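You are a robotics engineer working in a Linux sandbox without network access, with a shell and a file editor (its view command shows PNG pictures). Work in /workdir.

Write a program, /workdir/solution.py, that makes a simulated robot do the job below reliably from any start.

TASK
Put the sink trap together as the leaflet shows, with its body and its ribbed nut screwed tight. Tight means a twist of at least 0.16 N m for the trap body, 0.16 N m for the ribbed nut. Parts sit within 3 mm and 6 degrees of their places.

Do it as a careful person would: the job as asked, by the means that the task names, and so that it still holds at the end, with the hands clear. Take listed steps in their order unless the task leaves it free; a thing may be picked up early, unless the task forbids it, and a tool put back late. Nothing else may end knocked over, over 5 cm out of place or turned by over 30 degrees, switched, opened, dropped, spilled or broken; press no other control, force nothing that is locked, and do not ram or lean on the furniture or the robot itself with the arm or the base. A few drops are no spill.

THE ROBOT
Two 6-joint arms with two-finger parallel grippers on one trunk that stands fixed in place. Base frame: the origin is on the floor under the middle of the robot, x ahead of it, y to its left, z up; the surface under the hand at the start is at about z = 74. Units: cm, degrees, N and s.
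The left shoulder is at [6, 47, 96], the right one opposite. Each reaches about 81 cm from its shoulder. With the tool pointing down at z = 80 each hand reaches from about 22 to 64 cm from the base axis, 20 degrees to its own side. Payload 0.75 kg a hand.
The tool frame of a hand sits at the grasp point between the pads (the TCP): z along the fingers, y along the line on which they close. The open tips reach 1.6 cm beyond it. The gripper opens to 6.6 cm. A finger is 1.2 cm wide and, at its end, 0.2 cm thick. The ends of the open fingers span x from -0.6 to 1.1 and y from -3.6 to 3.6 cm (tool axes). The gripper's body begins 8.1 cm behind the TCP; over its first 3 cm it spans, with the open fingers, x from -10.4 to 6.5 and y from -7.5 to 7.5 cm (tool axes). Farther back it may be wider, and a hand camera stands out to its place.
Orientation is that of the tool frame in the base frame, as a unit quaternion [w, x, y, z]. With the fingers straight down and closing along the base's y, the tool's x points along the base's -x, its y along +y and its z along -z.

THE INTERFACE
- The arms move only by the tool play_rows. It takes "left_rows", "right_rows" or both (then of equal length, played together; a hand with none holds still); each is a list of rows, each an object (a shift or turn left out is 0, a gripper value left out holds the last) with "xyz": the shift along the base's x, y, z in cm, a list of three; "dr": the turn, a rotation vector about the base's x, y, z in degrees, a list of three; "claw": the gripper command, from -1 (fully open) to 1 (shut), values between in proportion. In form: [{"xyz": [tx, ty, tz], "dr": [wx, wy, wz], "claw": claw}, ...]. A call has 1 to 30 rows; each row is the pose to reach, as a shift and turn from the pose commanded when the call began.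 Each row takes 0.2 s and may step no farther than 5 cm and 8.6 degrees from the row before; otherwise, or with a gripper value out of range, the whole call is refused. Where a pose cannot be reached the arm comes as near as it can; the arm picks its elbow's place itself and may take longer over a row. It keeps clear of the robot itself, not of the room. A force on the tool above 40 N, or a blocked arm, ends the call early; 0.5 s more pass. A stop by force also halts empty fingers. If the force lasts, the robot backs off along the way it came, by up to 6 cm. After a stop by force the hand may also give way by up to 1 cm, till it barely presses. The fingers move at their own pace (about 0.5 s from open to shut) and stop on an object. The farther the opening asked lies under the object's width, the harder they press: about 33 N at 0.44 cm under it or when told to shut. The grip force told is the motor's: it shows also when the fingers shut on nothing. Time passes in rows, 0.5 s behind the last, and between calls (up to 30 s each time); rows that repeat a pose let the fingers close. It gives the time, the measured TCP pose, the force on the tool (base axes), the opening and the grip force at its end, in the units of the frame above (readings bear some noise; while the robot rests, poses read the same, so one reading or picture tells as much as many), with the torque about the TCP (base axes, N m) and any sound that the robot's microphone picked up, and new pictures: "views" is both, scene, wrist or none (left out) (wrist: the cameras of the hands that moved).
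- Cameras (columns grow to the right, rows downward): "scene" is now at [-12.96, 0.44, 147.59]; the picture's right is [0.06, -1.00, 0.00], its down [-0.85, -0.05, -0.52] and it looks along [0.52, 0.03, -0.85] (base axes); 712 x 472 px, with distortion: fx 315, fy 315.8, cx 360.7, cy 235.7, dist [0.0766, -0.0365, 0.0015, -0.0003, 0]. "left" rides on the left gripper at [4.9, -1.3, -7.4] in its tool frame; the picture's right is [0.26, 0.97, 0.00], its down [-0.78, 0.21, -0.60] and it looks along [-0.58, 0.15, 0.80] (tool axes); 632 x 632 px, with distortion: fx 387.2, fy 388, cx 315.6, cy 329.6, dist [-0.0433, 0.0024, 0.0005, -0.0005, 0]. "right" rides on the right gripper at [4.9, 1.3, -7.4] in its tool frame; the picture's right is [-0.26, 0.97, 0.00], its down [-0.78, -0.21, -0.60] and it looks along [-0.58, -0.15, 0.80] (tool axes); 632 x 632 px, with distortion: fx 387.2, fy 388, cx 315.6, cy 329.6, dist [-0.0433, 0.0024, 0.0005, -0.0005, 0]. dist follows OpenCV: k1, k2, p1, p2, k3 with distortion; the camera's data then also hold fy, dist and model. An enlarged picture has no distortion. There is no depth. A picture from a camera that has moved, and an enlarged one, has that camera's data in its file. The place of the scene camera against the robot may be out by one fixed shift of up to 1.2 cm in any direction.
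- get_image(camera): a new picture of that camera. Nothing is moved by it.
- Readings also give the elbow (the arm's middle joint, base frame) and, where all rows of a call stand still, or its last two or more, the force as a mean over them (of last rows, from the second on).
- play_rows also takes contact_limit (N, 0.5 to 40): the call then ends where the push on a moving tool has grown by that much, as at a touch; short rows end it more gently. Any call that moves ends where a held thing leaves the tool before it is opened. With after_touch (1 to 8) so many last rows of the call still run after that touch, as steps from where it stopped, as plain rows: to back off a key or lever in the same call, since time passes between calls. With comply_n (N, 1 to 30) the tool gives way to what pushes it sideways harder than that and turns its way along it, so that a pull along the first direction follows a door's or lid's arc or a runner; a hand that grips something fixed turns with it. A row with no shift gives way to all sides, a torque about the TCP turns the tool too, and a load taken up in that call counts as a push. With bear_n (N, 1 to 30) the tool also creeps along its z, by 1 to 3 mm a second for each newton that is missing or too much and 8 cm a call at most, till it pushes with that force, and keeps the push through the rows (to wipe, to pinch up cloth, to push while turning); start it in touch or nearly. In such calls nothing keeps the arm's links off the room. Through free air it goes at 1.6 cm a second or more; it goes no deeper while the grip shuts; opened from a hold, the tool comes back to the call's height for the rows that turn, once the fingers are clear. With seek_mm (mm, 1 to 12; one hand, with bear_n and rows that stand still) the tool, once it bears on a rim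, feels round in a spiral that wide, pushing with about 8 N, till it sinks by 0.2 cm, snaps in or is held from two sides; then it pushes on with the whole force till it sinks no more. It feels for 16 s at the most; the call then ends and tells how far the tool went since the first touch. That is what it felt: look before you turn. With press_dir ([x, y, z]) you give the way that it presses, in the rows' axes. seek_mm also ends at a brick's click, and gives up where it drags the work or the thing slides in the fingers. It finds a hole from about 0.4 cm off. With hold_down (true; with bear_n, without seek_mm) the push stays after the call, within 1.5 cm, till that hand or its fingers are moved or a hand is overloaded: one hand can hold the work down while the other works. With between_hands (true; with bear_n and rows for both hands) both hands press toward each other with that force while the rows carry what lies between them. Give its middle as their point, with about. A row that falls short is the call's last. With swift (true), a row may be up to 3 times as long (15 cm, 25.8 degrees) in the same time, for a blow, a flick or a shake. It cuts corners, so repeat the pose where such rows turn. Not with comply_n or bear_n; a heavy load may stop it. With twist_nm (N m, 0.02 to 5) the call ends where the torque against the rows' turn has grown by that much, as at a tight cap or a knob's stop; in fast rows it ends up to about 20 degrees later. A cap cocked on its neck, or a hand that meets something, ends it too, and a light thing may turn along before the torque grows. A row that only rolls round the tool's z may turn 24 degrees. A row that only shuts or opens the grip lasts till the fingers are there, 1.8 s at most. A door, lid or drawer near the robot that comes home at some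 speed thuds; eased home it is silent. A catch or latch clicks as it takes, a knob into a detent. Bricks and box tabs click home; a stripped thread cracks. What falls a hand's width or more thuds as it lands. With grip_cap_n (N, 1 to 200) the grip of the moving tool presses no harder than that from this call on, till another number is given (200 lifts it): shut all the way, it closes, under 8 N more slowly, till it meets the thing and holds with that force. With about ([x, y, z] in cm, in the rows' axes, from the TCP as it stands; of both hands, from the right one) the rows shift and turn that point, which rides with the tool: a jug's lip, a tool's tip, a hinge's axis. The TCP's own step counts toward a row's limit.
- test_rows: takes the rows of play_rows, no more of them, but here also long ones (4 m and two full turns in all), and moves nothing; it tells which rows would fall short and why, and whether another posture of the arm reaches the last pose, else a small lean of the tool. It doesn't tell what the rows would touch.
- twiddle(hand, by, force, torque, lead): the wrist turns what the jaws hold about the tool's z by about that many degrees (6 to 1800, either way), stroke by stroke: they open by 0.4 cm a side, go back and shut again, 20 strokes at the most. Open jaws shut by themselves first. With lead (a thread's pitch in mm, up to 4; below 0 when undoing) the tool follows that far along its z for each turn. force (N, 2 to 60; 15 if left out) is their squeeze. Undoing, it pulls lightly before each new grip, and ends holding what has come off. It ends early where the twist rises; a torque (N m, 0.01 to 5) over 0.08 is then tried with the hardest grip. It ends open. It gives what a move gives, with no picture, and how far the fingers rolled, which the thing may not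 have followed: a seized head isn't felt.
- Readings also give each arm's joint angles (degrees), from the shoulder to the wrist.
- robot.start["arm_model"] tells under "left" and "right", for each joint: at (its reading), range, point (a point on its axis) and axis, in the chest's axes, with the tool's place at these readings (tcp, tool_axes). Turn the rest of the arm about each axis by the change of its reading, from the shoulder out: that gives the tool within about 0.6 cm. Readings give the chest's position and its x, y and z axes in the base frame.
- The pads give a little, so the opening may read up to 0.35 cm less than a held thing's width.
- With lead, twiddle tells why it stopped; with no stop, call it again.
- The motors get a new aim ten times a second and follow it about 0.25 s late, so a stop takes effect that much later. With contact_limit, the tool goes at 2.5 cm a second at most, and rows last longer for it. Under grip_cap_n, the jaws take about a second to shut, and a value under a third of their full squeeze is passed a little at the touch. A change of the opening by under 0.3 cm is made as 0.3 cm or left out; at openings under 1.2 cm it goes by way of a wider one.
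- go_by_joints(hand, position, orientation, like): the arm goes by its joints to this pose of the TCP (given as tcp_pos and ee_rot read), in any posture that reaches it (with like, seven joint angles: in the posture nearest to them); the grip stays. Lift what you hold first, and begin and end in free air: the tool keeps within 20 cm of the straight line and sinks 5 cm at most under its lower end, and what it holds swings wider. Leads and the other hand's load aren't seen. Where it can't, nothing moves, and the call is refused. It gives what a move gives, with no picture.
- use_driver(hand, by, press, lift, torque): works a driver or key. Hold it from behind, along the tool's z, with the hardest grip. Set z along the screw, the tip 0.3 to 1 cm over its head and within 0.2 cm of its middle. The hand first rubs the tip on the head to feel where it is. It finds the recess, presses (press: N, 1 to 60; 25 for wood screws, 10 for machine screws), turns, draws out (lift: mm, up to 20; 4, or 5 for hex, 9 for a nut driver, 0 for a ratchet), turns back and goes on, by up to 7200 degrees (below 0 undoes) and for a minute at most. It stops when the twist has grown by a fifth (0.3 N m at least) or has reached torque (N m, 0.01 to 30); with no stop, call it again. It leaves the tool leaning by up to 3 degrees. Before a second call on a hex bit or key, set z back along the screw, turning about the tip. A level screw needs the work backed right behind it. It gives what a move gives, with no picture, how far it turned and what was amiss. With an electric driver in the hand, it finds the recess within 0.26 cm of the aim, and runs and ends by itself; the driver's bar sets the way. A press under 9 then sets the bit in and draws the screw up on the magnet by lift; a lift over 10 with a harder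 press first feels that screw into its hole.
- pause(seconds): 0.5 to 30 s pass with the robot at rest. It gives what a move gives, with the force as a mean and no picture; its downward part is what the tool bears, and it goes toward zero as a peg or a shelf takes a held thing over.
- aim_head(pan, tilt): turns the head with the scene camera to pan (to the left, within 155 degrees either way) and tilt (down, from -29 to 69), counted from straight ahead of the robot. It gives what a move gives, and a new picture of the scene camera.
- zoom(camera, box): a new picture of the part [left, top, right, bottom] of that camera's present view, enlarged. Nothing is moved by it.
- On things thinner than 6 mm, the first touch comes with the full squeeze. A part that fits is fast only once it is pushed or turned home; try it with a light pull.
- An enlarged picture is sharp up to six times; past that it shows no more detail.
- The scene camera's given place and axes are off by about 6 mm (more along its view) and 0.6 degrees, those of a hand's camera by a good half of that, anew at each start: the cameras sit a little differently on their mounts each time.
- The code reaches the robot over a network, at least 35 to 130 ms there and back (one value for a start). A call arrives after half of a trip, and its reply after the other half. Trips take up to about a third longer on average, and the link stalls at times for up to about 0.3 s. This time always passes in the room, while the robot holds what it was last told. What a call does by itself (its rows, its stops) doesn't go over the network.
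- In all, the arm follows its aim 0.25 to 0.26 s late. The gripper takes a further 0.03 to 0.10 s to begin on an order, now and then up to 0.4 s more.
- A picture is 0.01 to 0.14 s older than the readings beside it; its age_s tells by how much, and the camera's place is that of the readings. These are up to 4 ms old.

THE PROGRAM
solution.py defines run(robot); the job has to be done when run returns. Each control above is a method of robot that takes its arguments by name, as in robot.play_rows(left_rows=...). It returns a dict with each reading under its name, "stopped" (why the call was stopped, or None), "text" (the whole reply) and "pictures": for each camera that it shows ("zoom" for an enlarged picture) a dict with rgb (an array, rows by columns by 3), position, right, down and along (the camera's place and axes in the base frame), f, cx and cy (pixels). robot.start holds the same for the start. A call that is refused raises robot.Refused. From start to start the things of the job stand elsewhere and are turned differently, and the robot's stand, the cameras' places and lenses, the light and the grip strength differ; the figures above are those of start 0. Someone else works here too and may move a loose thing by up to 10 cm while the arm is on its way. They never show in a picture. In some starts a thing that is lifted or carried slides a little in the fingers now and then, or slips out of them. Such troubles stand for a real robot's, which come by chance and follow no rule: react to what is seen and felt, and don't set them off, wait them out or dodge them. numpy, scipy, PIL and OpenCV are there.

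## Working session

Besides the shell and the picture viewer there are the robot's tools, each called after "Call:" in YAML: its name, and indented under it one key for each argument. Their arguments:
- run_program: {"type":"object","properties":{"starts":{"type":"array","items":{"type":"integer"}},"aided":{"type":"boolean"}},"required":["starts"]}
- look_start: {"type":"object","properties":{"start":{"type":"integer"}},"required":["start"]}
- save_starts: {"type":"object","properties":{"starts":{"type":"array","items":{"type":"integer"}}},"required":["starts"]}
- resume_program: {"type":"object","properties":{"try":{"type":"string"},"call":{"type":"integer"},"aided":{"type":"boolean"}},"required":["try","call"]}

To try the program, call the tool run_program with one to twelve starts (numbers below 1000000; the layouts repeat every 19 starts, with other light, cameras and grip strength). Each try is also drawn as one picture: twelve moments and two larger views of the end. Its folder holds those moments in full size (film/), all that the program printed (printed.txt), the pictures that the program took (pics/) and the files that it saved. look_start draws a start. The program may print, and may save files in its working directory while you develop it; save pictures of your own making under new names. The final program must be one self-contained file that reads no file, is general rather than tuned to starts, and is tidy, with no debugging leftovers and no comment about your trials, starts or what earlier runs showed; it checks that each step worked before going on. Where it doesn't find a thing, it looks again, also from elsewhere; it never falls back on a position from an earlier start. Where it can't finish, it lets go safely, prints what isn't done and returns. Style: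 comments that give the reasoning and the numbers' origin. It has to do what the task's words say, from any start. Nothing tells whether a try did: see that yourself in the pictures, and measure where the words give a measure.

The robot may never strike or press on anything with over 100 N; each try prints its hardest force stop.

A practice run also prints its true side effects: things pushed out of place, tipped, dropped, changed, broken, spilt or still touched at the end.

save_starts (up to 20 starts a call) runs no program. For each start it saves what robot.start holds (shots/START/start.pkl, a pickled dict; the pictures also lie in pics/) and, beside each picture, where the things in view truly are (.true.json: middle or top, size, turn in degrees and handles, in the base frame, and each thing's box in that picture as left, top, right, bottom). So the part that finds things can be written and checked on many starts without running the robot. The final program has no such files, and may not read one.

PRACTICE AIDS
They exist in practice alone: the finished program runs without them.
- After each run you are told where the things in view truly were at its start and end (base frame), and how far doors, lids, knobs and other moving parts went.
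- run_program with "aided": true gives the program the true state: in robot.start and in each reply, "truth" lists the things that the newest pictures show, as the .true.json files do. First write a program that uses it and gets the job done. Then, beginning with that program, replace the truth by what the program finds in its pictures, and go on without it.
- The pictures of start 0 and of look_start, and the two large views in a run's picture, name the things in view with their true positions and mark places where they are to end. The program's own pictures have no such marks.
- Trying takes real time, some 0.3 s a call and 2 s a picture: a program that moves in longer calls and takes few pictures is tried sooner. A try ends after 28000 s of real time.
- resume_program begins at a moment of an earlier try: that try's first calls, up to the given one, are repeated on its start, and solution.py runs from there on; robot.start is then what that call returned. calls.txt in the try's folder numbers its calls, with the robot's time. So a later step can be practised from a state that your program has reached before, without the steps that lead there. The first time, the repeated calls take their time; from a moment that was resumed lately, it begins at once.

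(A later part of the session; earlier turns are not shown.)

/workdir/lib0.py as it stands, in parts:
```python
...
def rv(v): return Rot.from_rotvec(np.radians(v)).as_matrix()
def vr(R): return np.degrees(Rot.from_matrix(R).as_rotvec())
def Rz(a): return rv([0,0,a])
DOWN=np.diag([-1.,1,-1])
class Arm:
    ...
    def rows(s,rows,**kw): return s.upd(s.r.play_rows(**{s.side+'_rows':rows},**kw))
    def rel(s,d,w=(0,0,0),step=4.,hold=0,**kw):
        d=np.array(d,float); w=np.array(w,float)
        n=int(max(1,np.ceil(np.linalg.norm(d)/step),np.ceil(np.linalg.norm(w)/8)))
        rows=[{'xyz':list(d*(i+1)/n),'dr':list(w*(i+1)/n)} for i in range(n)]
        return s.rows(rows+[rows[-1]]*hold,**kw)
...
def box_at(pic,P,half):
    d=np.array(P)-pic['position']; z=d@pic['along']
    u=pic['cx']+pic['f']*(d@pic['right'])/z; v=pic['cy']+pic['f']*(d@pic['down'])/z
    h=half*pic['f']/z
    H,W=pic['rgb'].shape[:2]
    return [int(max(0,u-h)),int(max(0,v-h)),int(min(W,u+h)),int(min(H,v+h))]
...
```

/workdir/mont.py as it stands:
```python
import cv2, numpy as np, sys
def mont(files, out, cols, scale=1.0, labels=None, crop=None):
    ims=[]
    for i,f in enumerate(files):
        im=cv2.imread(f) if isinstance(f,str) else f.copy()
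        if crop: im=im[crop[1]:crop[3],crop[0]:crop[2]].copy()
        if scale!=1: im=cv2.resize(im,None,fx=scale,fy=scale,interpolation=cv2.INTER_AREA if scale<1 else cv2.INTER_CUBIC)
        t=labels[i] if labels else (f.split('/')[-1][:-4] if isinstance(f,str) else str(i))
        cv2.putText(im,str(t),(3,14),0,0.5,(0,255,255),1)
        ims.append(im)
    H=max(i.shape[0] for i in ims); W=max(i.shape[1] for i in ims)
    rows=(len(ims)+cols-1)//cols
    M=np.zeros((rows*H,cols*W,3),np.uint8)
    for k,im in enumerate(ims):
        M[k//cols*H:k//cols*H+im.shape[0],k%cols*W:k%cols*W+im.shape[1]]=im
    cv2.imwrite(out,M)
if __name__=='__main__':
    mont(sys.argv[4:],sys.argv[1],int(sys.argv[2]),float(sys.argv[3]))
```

Call:
run_program:
  starts: [0]
  aided: true

```text
start 0: the program ran to its end; ended at 64 s after 72 calls; force stops 0; side effects: none; picture: runs/004_start0/film.png
truly, at the start (base frame, cm): dirt basket middle [37.0, 23.5, 78.2], turned -110.0 degrees; trap seal middle [29.5, 11.5, 75.8], turned -90.0 degrees; inlet pipe middle [50.6, 2.9, 79.0], turned 33.0 degrees; pipe washer middle [29.5, -18.5, 75.9], turned -90.0 degrees; waste socket middle [49.8, -4.6, 76.8], turned 69.0 degrees; waste grid middle [39.1, -20.7, 75.7], turned 122.0 degrees; waste stopper middle [40.8, -41.9, 76.4], turned 60.0 degrees; trap body middle [37.2, 7.7, 77.4], turned -85.0 degrees; ribbed nut middle [48.6, -31.0, 75.9], turned 177.0 degrees; trap bowl middle [42.0, -3.5, 77.6], turned -90.0 degrees; prep board middle [38.0, -3.5, 74.8], turned -90.0 degrees; leaflet middle [67.9, 5.2, 87.3], turned -92.0 degrees
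truly, at the end (base frame, cm): dirt basket middle [37.0, 23.5, 78.2], turned -109.0 degrees; trap seal middle [29.5, 11.5, 75.8], turned -90.0 degrees; inlet pipe middle [50.6, 2.9, 79.0], turned 33.0 degrees; pipe washer middle [29.5, -18.5, 75.9], turned -90.0 degrees; waste socket middle [49.8, -4.6, 76.8], turned 70.0 degrees; waste grid middle [39.1, -20.7, 75.7], turned 122.0 degrees; waste stopper middle [40.8, -41.9, 76.4], turned 60.0 degrees; trap body middle [37.2, 7.7, 77.4], turned -85.0 degrees; ribbed nut middle [48.6, -31.0, 75.9], turned 177.0 degrees; trap bowl middle [41.8, -3.5, 77.6], turned -92.0 degrees; prep board middle [38.0, -3.5, 74.8], turned -90.0 degrees; leaflet middle [67.9, 5.2, 87.3], turned -92.0 degrees
: [0.0, -0.06, -0.03]
left_gripper_width: 6.6
left_grasp_force: 0.2
left_joint angles: [35.1, -11.1, 0.0, 112.8, 0.5, 78.3, 35.2]
left_elbow: [6.1, 47.03, 126.6]
right_tcp_pos: [41.81, -3.69, 80.72]
right_ee_rot: [-0.004, 0.001, 1.0, -0.006]
right_force: [-8.7, -11.5, -0.3]
right_torque: [0.03, -0.04, 0.02]
right_gripper_width: 5.69
right_grasp_force: 32.5
right_joint angles: [50.4, 53.6, 0.0, 52.4, -0.1, 74.8, 50.6]
right_elbow: [23.59, -25.7, 109.0]
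right joints allow a turn about the tool's z of: [120.0, -220.0]
chest position: [-0.0, -0.01, 95.99]
chest axes: [[1.0, 0.0, 0.0], [0.0, 1.0, 0.0], [0.0, 0.0, 1.0]]
head pan, tilt: [3.2, 58.6]
stopped in row 4 (right hand): the force on the tool changed by as much as was asked; the commanded pose now lies on the row's line, as far along as the tool got
{'name': 'trap bowl', 'centre': [41.8, -3.8, 77.9], 'size': [5.8, 5.8, 5.6], 'yaw': -92.0, 'tilt': 1, 'foot_top_z': [75.0, 80.8]}
STOP stopped in row 2 (right hand): the force on the tool changed by as much as was asked; the commanded pose now lies on the row's line, as far along as the tool got
[41.6  -3.61 80.86] {'name': 'trap bowl', 'centre': [41.6, -3.7, 78.0], 'size': [5.8, 5.8, 5.6], 'yaw': -92.0, 'tilt': 1, 'foot_top_z': [75.2, 80.9]}
STOP stopped in row 6 (right hand): the force on the tool changed by as much as was asked; the commanded pose now lies on the row's line, as far along as the tool got
time_s: 61.7
left_tcp_pos: [29.98, 29.93, 100.52]
left_ee_rot: [-0.003, -0.002, 1.0, -0.003]
left_force: [-1.0, 1.0, -0.8]
left_torque: [-0.03, -0.09, 0.01]
left_gripper_width: 6.6
left_grasp_force: 0.1
left_joint angles: [35.1, -11.1, 0.0, 112.8, 0.5, 78.3, 35.2]
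left_elbow: [6.1, 47.03, 126.6]
right_tcp_pos: [41.82, -3.44, 80.46]
right_ee_rot: [0.002, 0.001, 1.0, -0.001]
right_force: [-7.1, -9.2, -0.9]
right_torque: [0.22, -0.19, 0.0]
right_gripper_width: 5.69
right_grasp_force: 32.7
right_joint angles: [50.6, 53.5, 0.0, 53.3, -0.2, 73.1, 50.7]
right_elbow: [23.5, -25.6, 109.09]
right joints allow a turn about the tool's z of: [120.0, -220.0]
chest position: [-0.0, -0.01, 95.99]
chest axes: [[1.0, 0.0, 0.0], [0.0, 1.0, 0.0], [0.0, 0.0, 1.0]]
head pan, tilt: [3.2, 58.6]
stopped in row 6 (right hand): the force on the tool changed by as much as was asked; the commanded pose now lies on the row's line, as far along as the tool got {'name': 'trap bowl', 'centre': [41.8, -3.5, 77.6], 'size': [5.8, 5.8, 5.6], 'yaw': -92.0, 'tilt': 0, 'foot_top_z': [74.8, 80.4]}
```

```bash
cd /workdir; D=$(ls -d runs/* | tail -1); grep -v -E '^(left_|chest|head|right_elbow)' $D/printed.txt | cut -c1-250; python3 mont.py v/m1.png 4 0.7 $(ls $D/pics/*_right.png | tail -8)
```

```text
time_s: 3.8
right_tcp_pos: [36.9, -8.74, 92.05]
right_ee_rot: [0.002, 0.001, 1.0, -0.003]
right_force: [-7.4, -9.9, -1.7]
right_torque: [0.1, -0.05, 0.02]
right_gripper_width: 6.6
right_grasp_force: 0.1
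right_joint angles: [51.2, 29.8, 0.0, 73.8, -0.3, 76.6, 51.3]
right joints allow a turn about the tool's z of: [120.0, -220.0]
0 1 [0.06 0.09 0.06] [0.01 0.01 0.  ] [ 0.08  0.04 -0.02] [ 0.08  0.06 -0.05] [ 0.09 -0.04 -0.01] [-8.6 -9.9 -2.2]
0 -1 [0.04 0.   0.05] [ 0.01  0.   -0.01] [-0.01 -0.01 -0.01] [-0.04 -0.04 -0.07] [-0.18  0.05 -0.11] [3.7 4.2 2.8]
0 -1 [-0.07 -0.08 -0.14] [-0.16  0.   -0.19] [-0.09 -0.02 -0.07] [-0.05  0.   -0.07] [-0.12 -0.03 -0.08] [5.8 6.6 1.7]
0 1 [-0.01 -0.01 -0.01] [0.01 0.   0.01] [0. 0. 0.] [ 0.13 -0.02  0.06] [0.01 0.01 0.02] [-4.9 -4.7 -3.6]
1 1 [0.09 0.1  0.11] [0.02 0.03 0.15] [0.03 0.11 0.14] [0.01 0.03 0.06] [0.09 0.16 0.2 ] [ -7.1 -10.4  -2.2]
1 -1 [0.02 0.04 0.04] [0. 0. 0.] [-0.01 -0.02 -0.04] [-0.09 -0.16 -0.18] [-0.02 -0.03 -0.07] [4.  4.6 3.2]
1 -1 [ 0.   -0.17 -0.21] [-0.02 -0.05 -0.11] [ 0.06 -0.08  0.01] [-0.02 -0.08 -0.11] [-0.03 -0.22 -0.26] [6.2 9.6 1.3]
1 1 [-0.01 -0.03 -0.02] [0.01 0.   0.01] [0.   0.01 0.02] [0.06 0.15 0.16] [0.   0.17 0.16] [-6.3 -7.3 -3.7]
2 1 [0.01 0.01 0.02] [0.01 0.04 0.14] [-0.01 -0.01  0.02] [-0.04 -0.03  0.03] [-0.02 -0.02  0.03] [-4.  -7.  -3.3]
2 -1 [-0.01  0.03  0.02] [0.01 0.01 0.02] [0.01 0.01 0.01] [0.   0.01 0.  ] [ 0.06  0.06 -0.01] [0.7 1.3 1.2]
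2 -1 [ 0.02  0.02 -0.01] [ 0.03  0.03 -0.01] [0.01 0.02 0.  ] [ 0.03  0.02 -0.09] [ 0.01  0.01 -0.05] [2.7 2.9 2.8]
2 1 [-0.01 -0.01 -0.03] [ 0.    0.   -0.01] [-0.01 -0.01  0.  ] [-0.07 -0.07 -0.03] [0.01 0.01 0.01] [-4.4 -5.5 -1.6]
[42.2  -3.53 83.61]
time_s: 55.7
right_tcp_pos: [41.96, -3.51, 80.55]
right_ee_rot: [-0.002, 0.002, 1.0, 0.0]
right_force: [-1.0, -2.1, 3.9]
right_torque: [-0.18, 0.21, -0.03]
right_gripper_width: 6.6
right_grasp_force: 0.0
right_joint angles: [50.3, 53.7, 0.0, 52.6, 0.2, 73.9, 50.4]
right joints allow a turn about the tool's z of: [120.0, -220.0]
time_s: 57.2
right_tcp_pos: [41.97, -3.51, 80.43]
right_ee_rot: [0.001, 0.0, 1.0, 0.0]
right_force: [2.3, 0.9, 6.5]
right_mean force: [2.85, 3.25, 6.56]
right_torque: [0.06, 0.09, 0.07]
right_gripper_width: 5.69
right_grasp_force: 33.0
right_joint angles: [50.4, 53.7, 0.0, 53.0, -0.1, 73.4, 50.5]
right joints allow a turn about the tool's z of: [120.0, -220.0]
STOP stopped in row 4 (right hand): the force on the tool changed by as much as was asked; the commanded pose now lies on the row's line, as far along as the tool got
time_s: 58.5
right_tcp_pos: [41.81, -3.69, 80.72]
right_ee_rot: [-0.004, 0.001, 1.0, -0.006]
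right_force: [-8.7, -11.5, -0.3]
right_torque: [0.03, -0.04, 0.02]
right_gripper_width: 5.69
right_grasp_force: 32.5
right_joint angles: [50.4, 53.6, 0.0, 52.4, -0.1, 74.8, 50.6]
right joints allow a turn about the tool's z of: [120.0, -220.0]
stopped in row 4 (right hand): the force on the tool changed by as much as was asked; the commanded pose now lies on the row's line, as far along as the tool got
{'name': 'trap bowl', 'centre': [41.8, -3.8, 77.9], 'size': [5.8, 5.8, 5.6], 'yaw': -92.0, 'tilt': 1, 'foot_top_z': [75.0, 80.8]}
STOP stopped in row 2 (right hand): the force on the tool changed by as much as was asked; the commanded pose now lies on the row's line, as far along as the tool got
[41.6  -3.61 80.86] {'name': 'trap bowl', 'centre': [41.6, -3.7, 78.0], 'size': [5.8, 5.8, 5.6], 'yaw': -92.0, 'tilt': 1, 'foot_top_z': [75.2, 80.9]}
STOP stopped in row 6 (right hand): the force on the tool changed by as much as was asked; the commanded pose now lies on the row's line, as far along as the tool got
time_s: 61.7
right_tcp_pos: [41.82, -3.44, 80.46]
right_ee_rot: [0.002, 0.001, 1.0, -0.001]
right_force: [-7.1, -9.2, -0.9]
right_torque: [0.22, -0.19, 0.0]
right_gripper_width: 5.69
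right_grasp_force: 32.7
right_joint angles: [50.6, 53.5, 0.0, 53.3, -0.2, 73.1, 50.7]
right joints allow a turn about the tool's z of: [120.0, -220.0]
stopped in row 6 (right hand): the force on the tool changed by as much as was asked; the commanded pose now lies on the row's line, as far along as the tool got {'name': 'trap bowl', 'centre': [41.8, -3.5, 77.6], 'size': [5.8, 5.8, 5.6], 'yaw': -92.
```

View /workdir/v/m1.png

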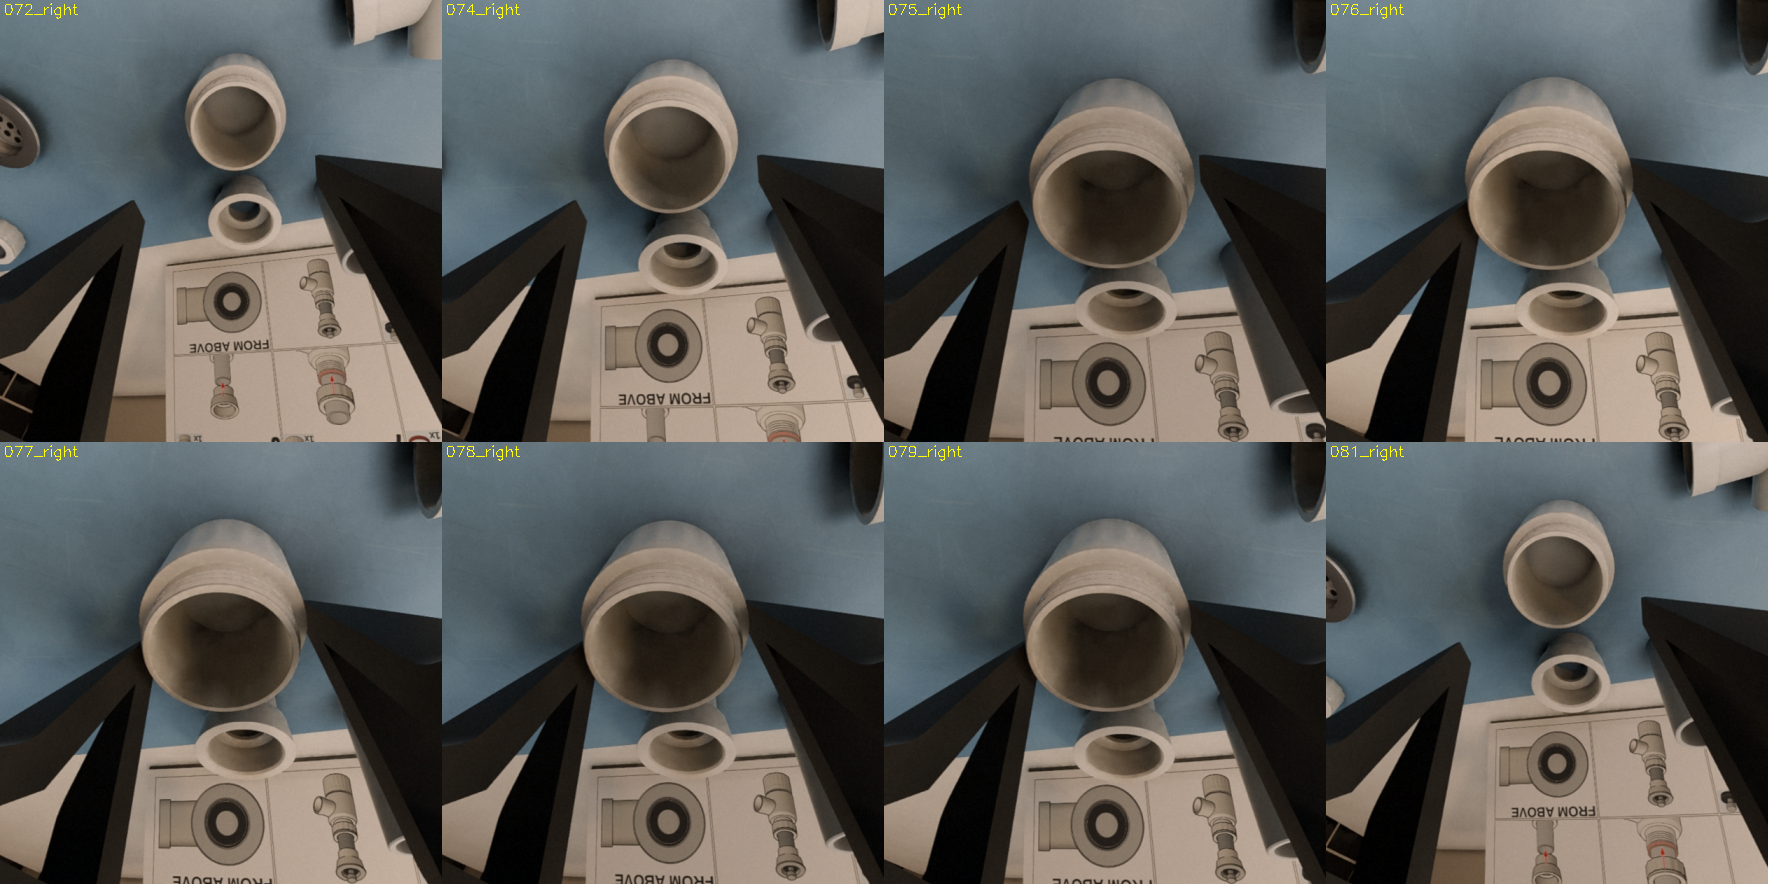

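```bash
cd /workdir
cat >> lib0.py <<'EOF'
SH={'left':np.array([6,47,96.]),'right':np.array([6,-47,96.])}
UA,FA,HA,OFF=30.59,30.0,19.97,11.23
def ik(side,p,R):
    d=np.array(p)-HA*R[:,2]-SH[side]; az=np.degrees(np.arctan2(d[1],d[0]))
    c=(d@d-UA**2-FA**2)/(2*UA*FA)
    if c>1: return None
    g=np.arccos(c)
    q2=np.degrees(np.arctan2(np.hypot(d[0],d[1]),d[2])-np.arctan2(FA*np.sin(g),UA+FA*np.cos(g)))-OFF
    q4=np.degrees(g)+OFF
    M=(Rz(az)@rv([0,q2+q4,0])).T@R
    a,b,c=Rot.from_matrix(M).as_euler('ZYZ',degrees=True)
    return np.array([az,q2,q4,a,b,c])
def fk(side,t):
    A=Rz(t[0]); F=A@rv([0,t[1]+t[2],0]); R=F@Rz(t[3])@rv([0,t[4],0])@Rz(t[5])
    return SH[side]+UA*(A@rv([0,t[1]+OFF,0]))[:,2]+FA*F[:,2]+HA*R[:,2],R
def theta(side,q):
    s=-1 if side=='left' else 1
    return np.array([s*q[0],q[1],q[3],s*q[4],q[5],s*q[6]])
CAM={'left':(np.array([4.9,-1.3,-7.4]),np.array([-.58,.15,.8])),'right':(np.array([4.9,1.3,-7.4]),np.array([-.58,-.15,.8]))}
EOF
cat lib0.py > solution.py; cat >> solution.py <<'EOF'
LOG=[]
class CArm(Arm):
    def __init__(s,robot,side):
        super().__init__(robot,side); s.cp=s.p.copy(); s.cR=s.R.copy()
    def to(s,p,R,**kw):
        r=s.rel(np.array(p)-s.cp,vr(R@s.cR.T),**kw); s.cp=np.array(p,float); s.cR=R
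        LOG.append(dict(side=s.side,cp=s.cp,cR=R,p=s.p,R=s.R,q=s.q,f=s.f,t=s.t,text=r['text'],stopped=r['stopped']))
        return r
def run(robot):
    T={t['name'].split()[-1]:t for t in robot.start['truth']}
    L=CArm(robot,'left'); R=CArm(robot,'right')
    L.to([30,30,100],DOWN); R.to([30,-30,100],DOWN)
    PICS=[]
    for n in ['basket','seal','body','pipe','bowl','socket','grid','washer','nut','stopper']:
        c=np.array(T[n]['centre'])
        A=L if n in ['basket','seal','body','pipe','bowl'] else R
        if n=='socket': L.to([30,30,100],DOWN)
        az0=np.degrees(np.arctan2(*(c-SH[A.side])[1::-1]))
        views=[(az0,28,22),(az0+40,50,20),(az0-50,72,19)]
        if n=='body': views+=[(-120,30,22),(60,45,22),(100,60,20)]
        for az,el,dist in views:
            d=Rz(az)@np.array([np.cos(np.radians(el)),0,-np.sin(np.radians(el))])
            Rm=Rz(az)@rv([0,-(90-el-22),0])@DOWN
            p=c-dist*d-Rm@np.array([4.9,0,-7.4])
            t=ik(A.side,p,Rm)
            if t is None or np.linalg.norm(p-HA*Rm[:,2]-SH[A.side])>59.5 or t[4]>120 or abs(t[5])>170 or t[4]<12 or p[0]<20 or p[2]<81.5 or (p-HA*Rm[:,2])[1]<-48: print('skip',n,round(az),el); continue
            try:
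                A.to([A.cp[0],A.cp[1],max(A.cp[2],90)],A.cR); A.to([p[0],p[1],max(90,p[2])],Rm)
            except Exception as e: print(e); continue
            r=A.to(p,Rm,hold=2,views='wrist'); pic=r['pictures'][A.side]
            z=robot.zoom(camera=A.side,box=box_at(pic,c,max(T[n]['size'])*.55+2))['pictures']['zoom']
            PICS.append(dict(name=n,side=A.side,pic=pic,zoom=z,log=LOG[-1],truth=T))
    pickle.dump((LOG,PICS),open('data.pkl','wb'))
    print(sum(1 for l in LOG if 'short' in l['text']))
EOF
```

```text
(no output)
```

Call:
run_program:
  starts: [17]
  aided: true

```text
start 17: the program ran to its end; ended at 128 s after 95 calls; force stops 0; side effects: none; picture: runs/005_start17/film.png
truly, at the start (base frame, cm): dirt basket middle [49.2, 38.2, 78.2], turned 81.0 degrees; trap seal middle [29.5, 16.5, 75.8], turned -90.0 degrees; inlet pipe middle [37.1, 35.7, 79.0], turned 60.0 degrees; pipe washer middle [29.5, -13.5, 75.9], turned -90.0 degrees; waste socket middle [28.7, -7.2, 76.8], turned 7.0 degrees; waste grid middle [40.9, -18.1, 75.7], turned 150.0 degrees; waste stopper middle [41.9, -32.5, 76.4], turned 41.0 degrees; trap body middle [41.3, 20.6, 77.4], turned -33.0 degrees; ribbed nut middle [29.3, -32.8, 75.9], turned 65.0 degrees; trap bowl middle [42.0, 1.5, 77.6], turned -90.0 degrees; prep board middle [38.0, 1.5, 74.8], turned -90.0 degrees; leaflet middle [67.8, 9.0, 87.3], turned -91.0 degrees
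truly, at the end (base frame, cm): dirt basket middle [49.2, 38.2, 78.2], turned 81.0 degrees; trap seal middle [29.5, 16.5, 75.8], turned -90.0 degrees; inlet pipe middle [37.1, 35.7, 79.0], turned 60.0 degrees; pipe washer middle [29.5, -13.5, 75.9], turned -90.0 degrees; waste socket middle [28.7, -7.2, 76.8], turned 7.0 degrees; waste grid middle [40.9, -18.1, 75.7], turned 150.0 degrees; waste stopper middle [41.9, -32.5, 76.4], turned 41.0 degrees; trap body middle [41.3, 20.6, 77.4], turned -33.0 degrees; ribbed nut middle [29.3, -32.8, 75.9], turned 65.0 degrees; trap bowl middle [42.0, 1.5, 77.6], turned -90.0 degrees; prep board middle [38.0, 1.5, 74.8], turned -90.0 degrees
skip basket -12 28
skip seal -52 28
skip body -37 28
skip pipe -20 28
skip bowl -52 28
skip socket 60 28
skip grid 40 28
skip washer 55 28
skip nut 31 28
skip stopper 22 28
0
```

```bash
cd /workdir; D=$(ls -d runs/* | tail -1); ls $D; python3 - <<EOF
from lib0 import *
from mont import mont
LOG,PICS=pickle.load(open('$D/data.pkl','rb'))
mont([p['zoom']['rgb'][:,:,::-1] for p in PICS],'v/m1.png',7,0.42,labels=[f"{i} {p['name']}" for i,p in enumerate(PICS)])
for l in LOG[:40]:
    s=l['side']; t=ik(s,l['p'],l['R']); tc=ik(s,l['cp'],l['cR'])
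    if t is None or tc is None: print('none'); continue
    print(s[0],t.round(0),(t-theta(s,l['q'])).round(1),(tc-t))
EOF
```

```text
calls.txt
data.pkl
film
film.png
pics
printed.txt
solution.py
l [-36. -10. 113.   0.  78. -36.] [-0.1 -0.   0.1  0.1 -0.1 -0.1] [ 0.38 -0.91  1.   -0.01 -0.66  0.61]
r [ 35. -10. 113.   0.  78.  35.] [ 0.  -0.  -0.  -0.1 -0.1  0.1] [-0.02 -0.82  0.81 -0.22 -0.68 -0.09]
l [-36. -10. 113.   0.  78. -36.] [-0.1 -0.1  0.   0.1  0.  -0.2] [ 0.26 -0.66  0.75 -0.01 -0.66  0.6 ]
l [-24.   7. 115.  19.  49. -64.] [ 0. -0.  0.  0. -0.  0.] [ 0.28  1.68 -1.03  0.36 -0.39 -0.43]
l [-24.   9. 115.  20.  45. -66.] [ 0.   0.  -0.1 -0.   0.  -0. ] [ 0.21  1.46 -0.29  0.11 -0.2  -0.14]
l [-24.   9. 115.  19.  48. -64.] [-0.   0.  -0.   0.1 -0.  -0.1] [ 0.23 -0.65 -0.96 -0.3   0.29  0.28]
l [-11.  21.  92.   2.  70.  49.] [-0.  -0.   0.   0.  -0.  -0.1] [-0.36  0.54  0.01  1.56 -1.16 -0.54]
l [-11.  22.  92.   2.  69.  50.] [ 0.   0.1 -0.  -0.  -0.  -0.1] [-0.44  0.51  0.98  1.56 -1.83 -0.8 ]
l [-11.  22.  92.   2.  71.  50.] [ 0.   0.1  0.  -0.1  0.   0. ] [-0.42 -0.64  0.16  1.53 -1.21 -0.73]
l [-67.  -2. 126.  20.  46. -67.] [ 0.   0.1 -0.1 -0.   0.1 -0. ] [-0.3   0.96 -0.54  0.6   0.09 -0.78]
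l [-67.   3. 129.  24.  39. -73.] [-0.1  0.   0.   0.2  0.  -0.2] [ 0.12  1.87 -0.23  0.09 -0.59 -0.43]
l [-67.  -1. 126.  20.  46. -68.] [-0.  -0.   0.1  0.1 -0.1  0. ] [ 0.06 -0.18 -0.88 -0.12  0.07 -0.23]
l [-52.  11. 106.   2.  66.  49.] [ 0.  -0.1  0.1 -0.1 -0.1 -0. ] [-0.5   0.65  0.11  1.58 -1.51 -0.72]
l [-52.  15. 108.   2.  60.  50.] [-0.  -0.1  0.   0.1 -0.1 -0.1] [-0.64  0.77  1.07  1.68 -2.35 -1.59]
l [-52.  13. 106.   2.  66.  50.] [-0.  -0.1  0.1 -0.  -0.1 -0.1] [-0.64 -1.44  0.12  1.45 -1.49 -1.11]
l [-49.   8. 114.  19.  48. -63.] [-0.  -0.   0.1  0.  -0.  -0.1] [-0.04  0.01 -0.55  0.19  0.17 -0.72]
l [-49.  10. 116.  21.  44. -66.] [-0.   0.   0.   0.2 -0.1 -0.3] [ 0.04  1.49 -0.22 -0.03 -0.37 -0.11]
l [-49.   9. 115.  19.  48. -64.] [ 0.  -0.   0.1 -0.  -0.  -0. ] [-0.01 -0.7  -1.03 -0.15  0.31  0.16]
l [-36.  21.  92.   2.  71.  50.] [-0.  -0.1  0.2 -0.  -0.1  0.1] [-0.48  0.37  0.19  1.61 -1.35 -0.83]
l [-36.  23.  93.   2.  68.  50.] [-0.  -0.1  0.  -0.  -0.1 -0.1] [-0.48  0.29  1.27  1.57 -2.11 -1.1 ]
l [-36.  23.  92.   2.  71.  50.] [ 0.  -0.  -0.  -0.1  0.  -0.1] [-0.51 -1.55  0.41  1.47 -1.61 -0.94]
l [ -8.  30.  85. -35.  84. 121.] [-0.   0.1 -0.1  0.1  0.  -0.1] [ 0.14 -0.14  0.86 -0.55 -2.    1.46]
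l [ -8.  35.  86. -35.  79. 125.] [ 0.   0.  -0.  -0.1  0.1  0. ] [-0.01 -0.21  1.64 -0.39 -2.57  1.08]
l [ -8.  33.  85. -35.  84. 122.] [ 0.  -0.   0.1 -0.1  0.  -0.1] [-0.01 -2.71  0.93  0.06 -1.98  0.68]
l [ -56.   30.   80.   22.   82. -121.] [-0.   0.  -0.1  0.1  0.  -0. ] [ 0.29  0.43 -0.3  -1.09 -0.63 -0.25]
l [ -56.   32.   81.   22.   79. -122.] [-0.   0.1 -0.   0.   0.1  0.1] [ 0.39  0.63  0.35 -0.85 -1.1   0.11]
l [ -56.   31.   80.   22.   81. -122.] [-0.  -0.   0.2  0.1 -0.1  0. ] [ 0.41 -0.7  -0.75 -1.13 -0.16  0.49]
l [ -43.   31.   76.    6.   81. -144.] [ 0.1  0.   0.  -0.1  0.1  0. ] [ 0.66 -0.2   0.27 -1.26 -1.76  0.32]
l [ -43.   32.   77.    6.   78. -144.] [-0.   0.1 -0.1  0.1  0.1 -0. ] [ 0.62  0.21  0.96 -1.2  -1.71  0.5 ]
l [ -43.   32.   76.    6.   80. -144.] [ 0.   0.1 -0.   0.1  0.1 -0. ] [ 0.6  -1.03  0.13 -1.23 -1.15  0.74]
l [-39. -10. 135.  21.  47. -72.] [-0.   0.  -0.1 -0.   0.1 -0.1] [ 0.62 -0.    0.34 -0.02 -1.09  0.44]
l [-38. -10. 137.  22.  45. -73.] [ 0.   0.1  0.1  0.2 -0.  -0.2] [ 0.37  1.78 -0.03 -0.07 -0.93 -0.15]
l [-38. -10. 136.  22.  47. -72.] [-0.   0.  -0.1  0.   0.  -0.3] [ 0.4   0.16 -0.74 -0.38 -0.47  0.33]
l [-19.   2. 118.   2.  63.  49.] [ 0.  -0.1  0.  -0.1 -0.  -0. ] [-0.45  0.79  0.39  1.58 -1.79 -1.02]
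l [-19.   3. 118.   2.  62.  49.] [ 0.   0.  -0.  -0.   0.  -0.1] [-0.54  0.61  1.21  1.57 -2.54 -1.16]
l [-19.   3. 118.   2.  63.  50.] [-0.  -0.   0.1  0.  -0.1  0.1] [-0.61 -0.04  0.55  1.48 -1.81 -1.28]
l [-61.  31.  78.  15.  60. -55.] [-0.   0.   0.   0.1 -0.1 -0.1] [-0.18  1.19 -1.74  0.15  0.97 -0.49]
l [-61.  33.  79.  16.  57. -56.] [ 0.  0.  0. -0. -0.  0.] [-0.15  1.01 -0.56  0.21  0.36 -0.35]
l [-61.  33.  78.  16.  60. -55.] [ 0.  -0.   0.1  0.1 -0.1  0. ] [-0.12 -0.77 -1.4  -0.13  1.05  0.13]
l [-51.  56.  30.   2.  98.  50.] [-0.  -0.2  0.3 -0.  -0.2  0. ] [-0.25 -1.18  2.43  1.39 -2.26  0.  ]
```

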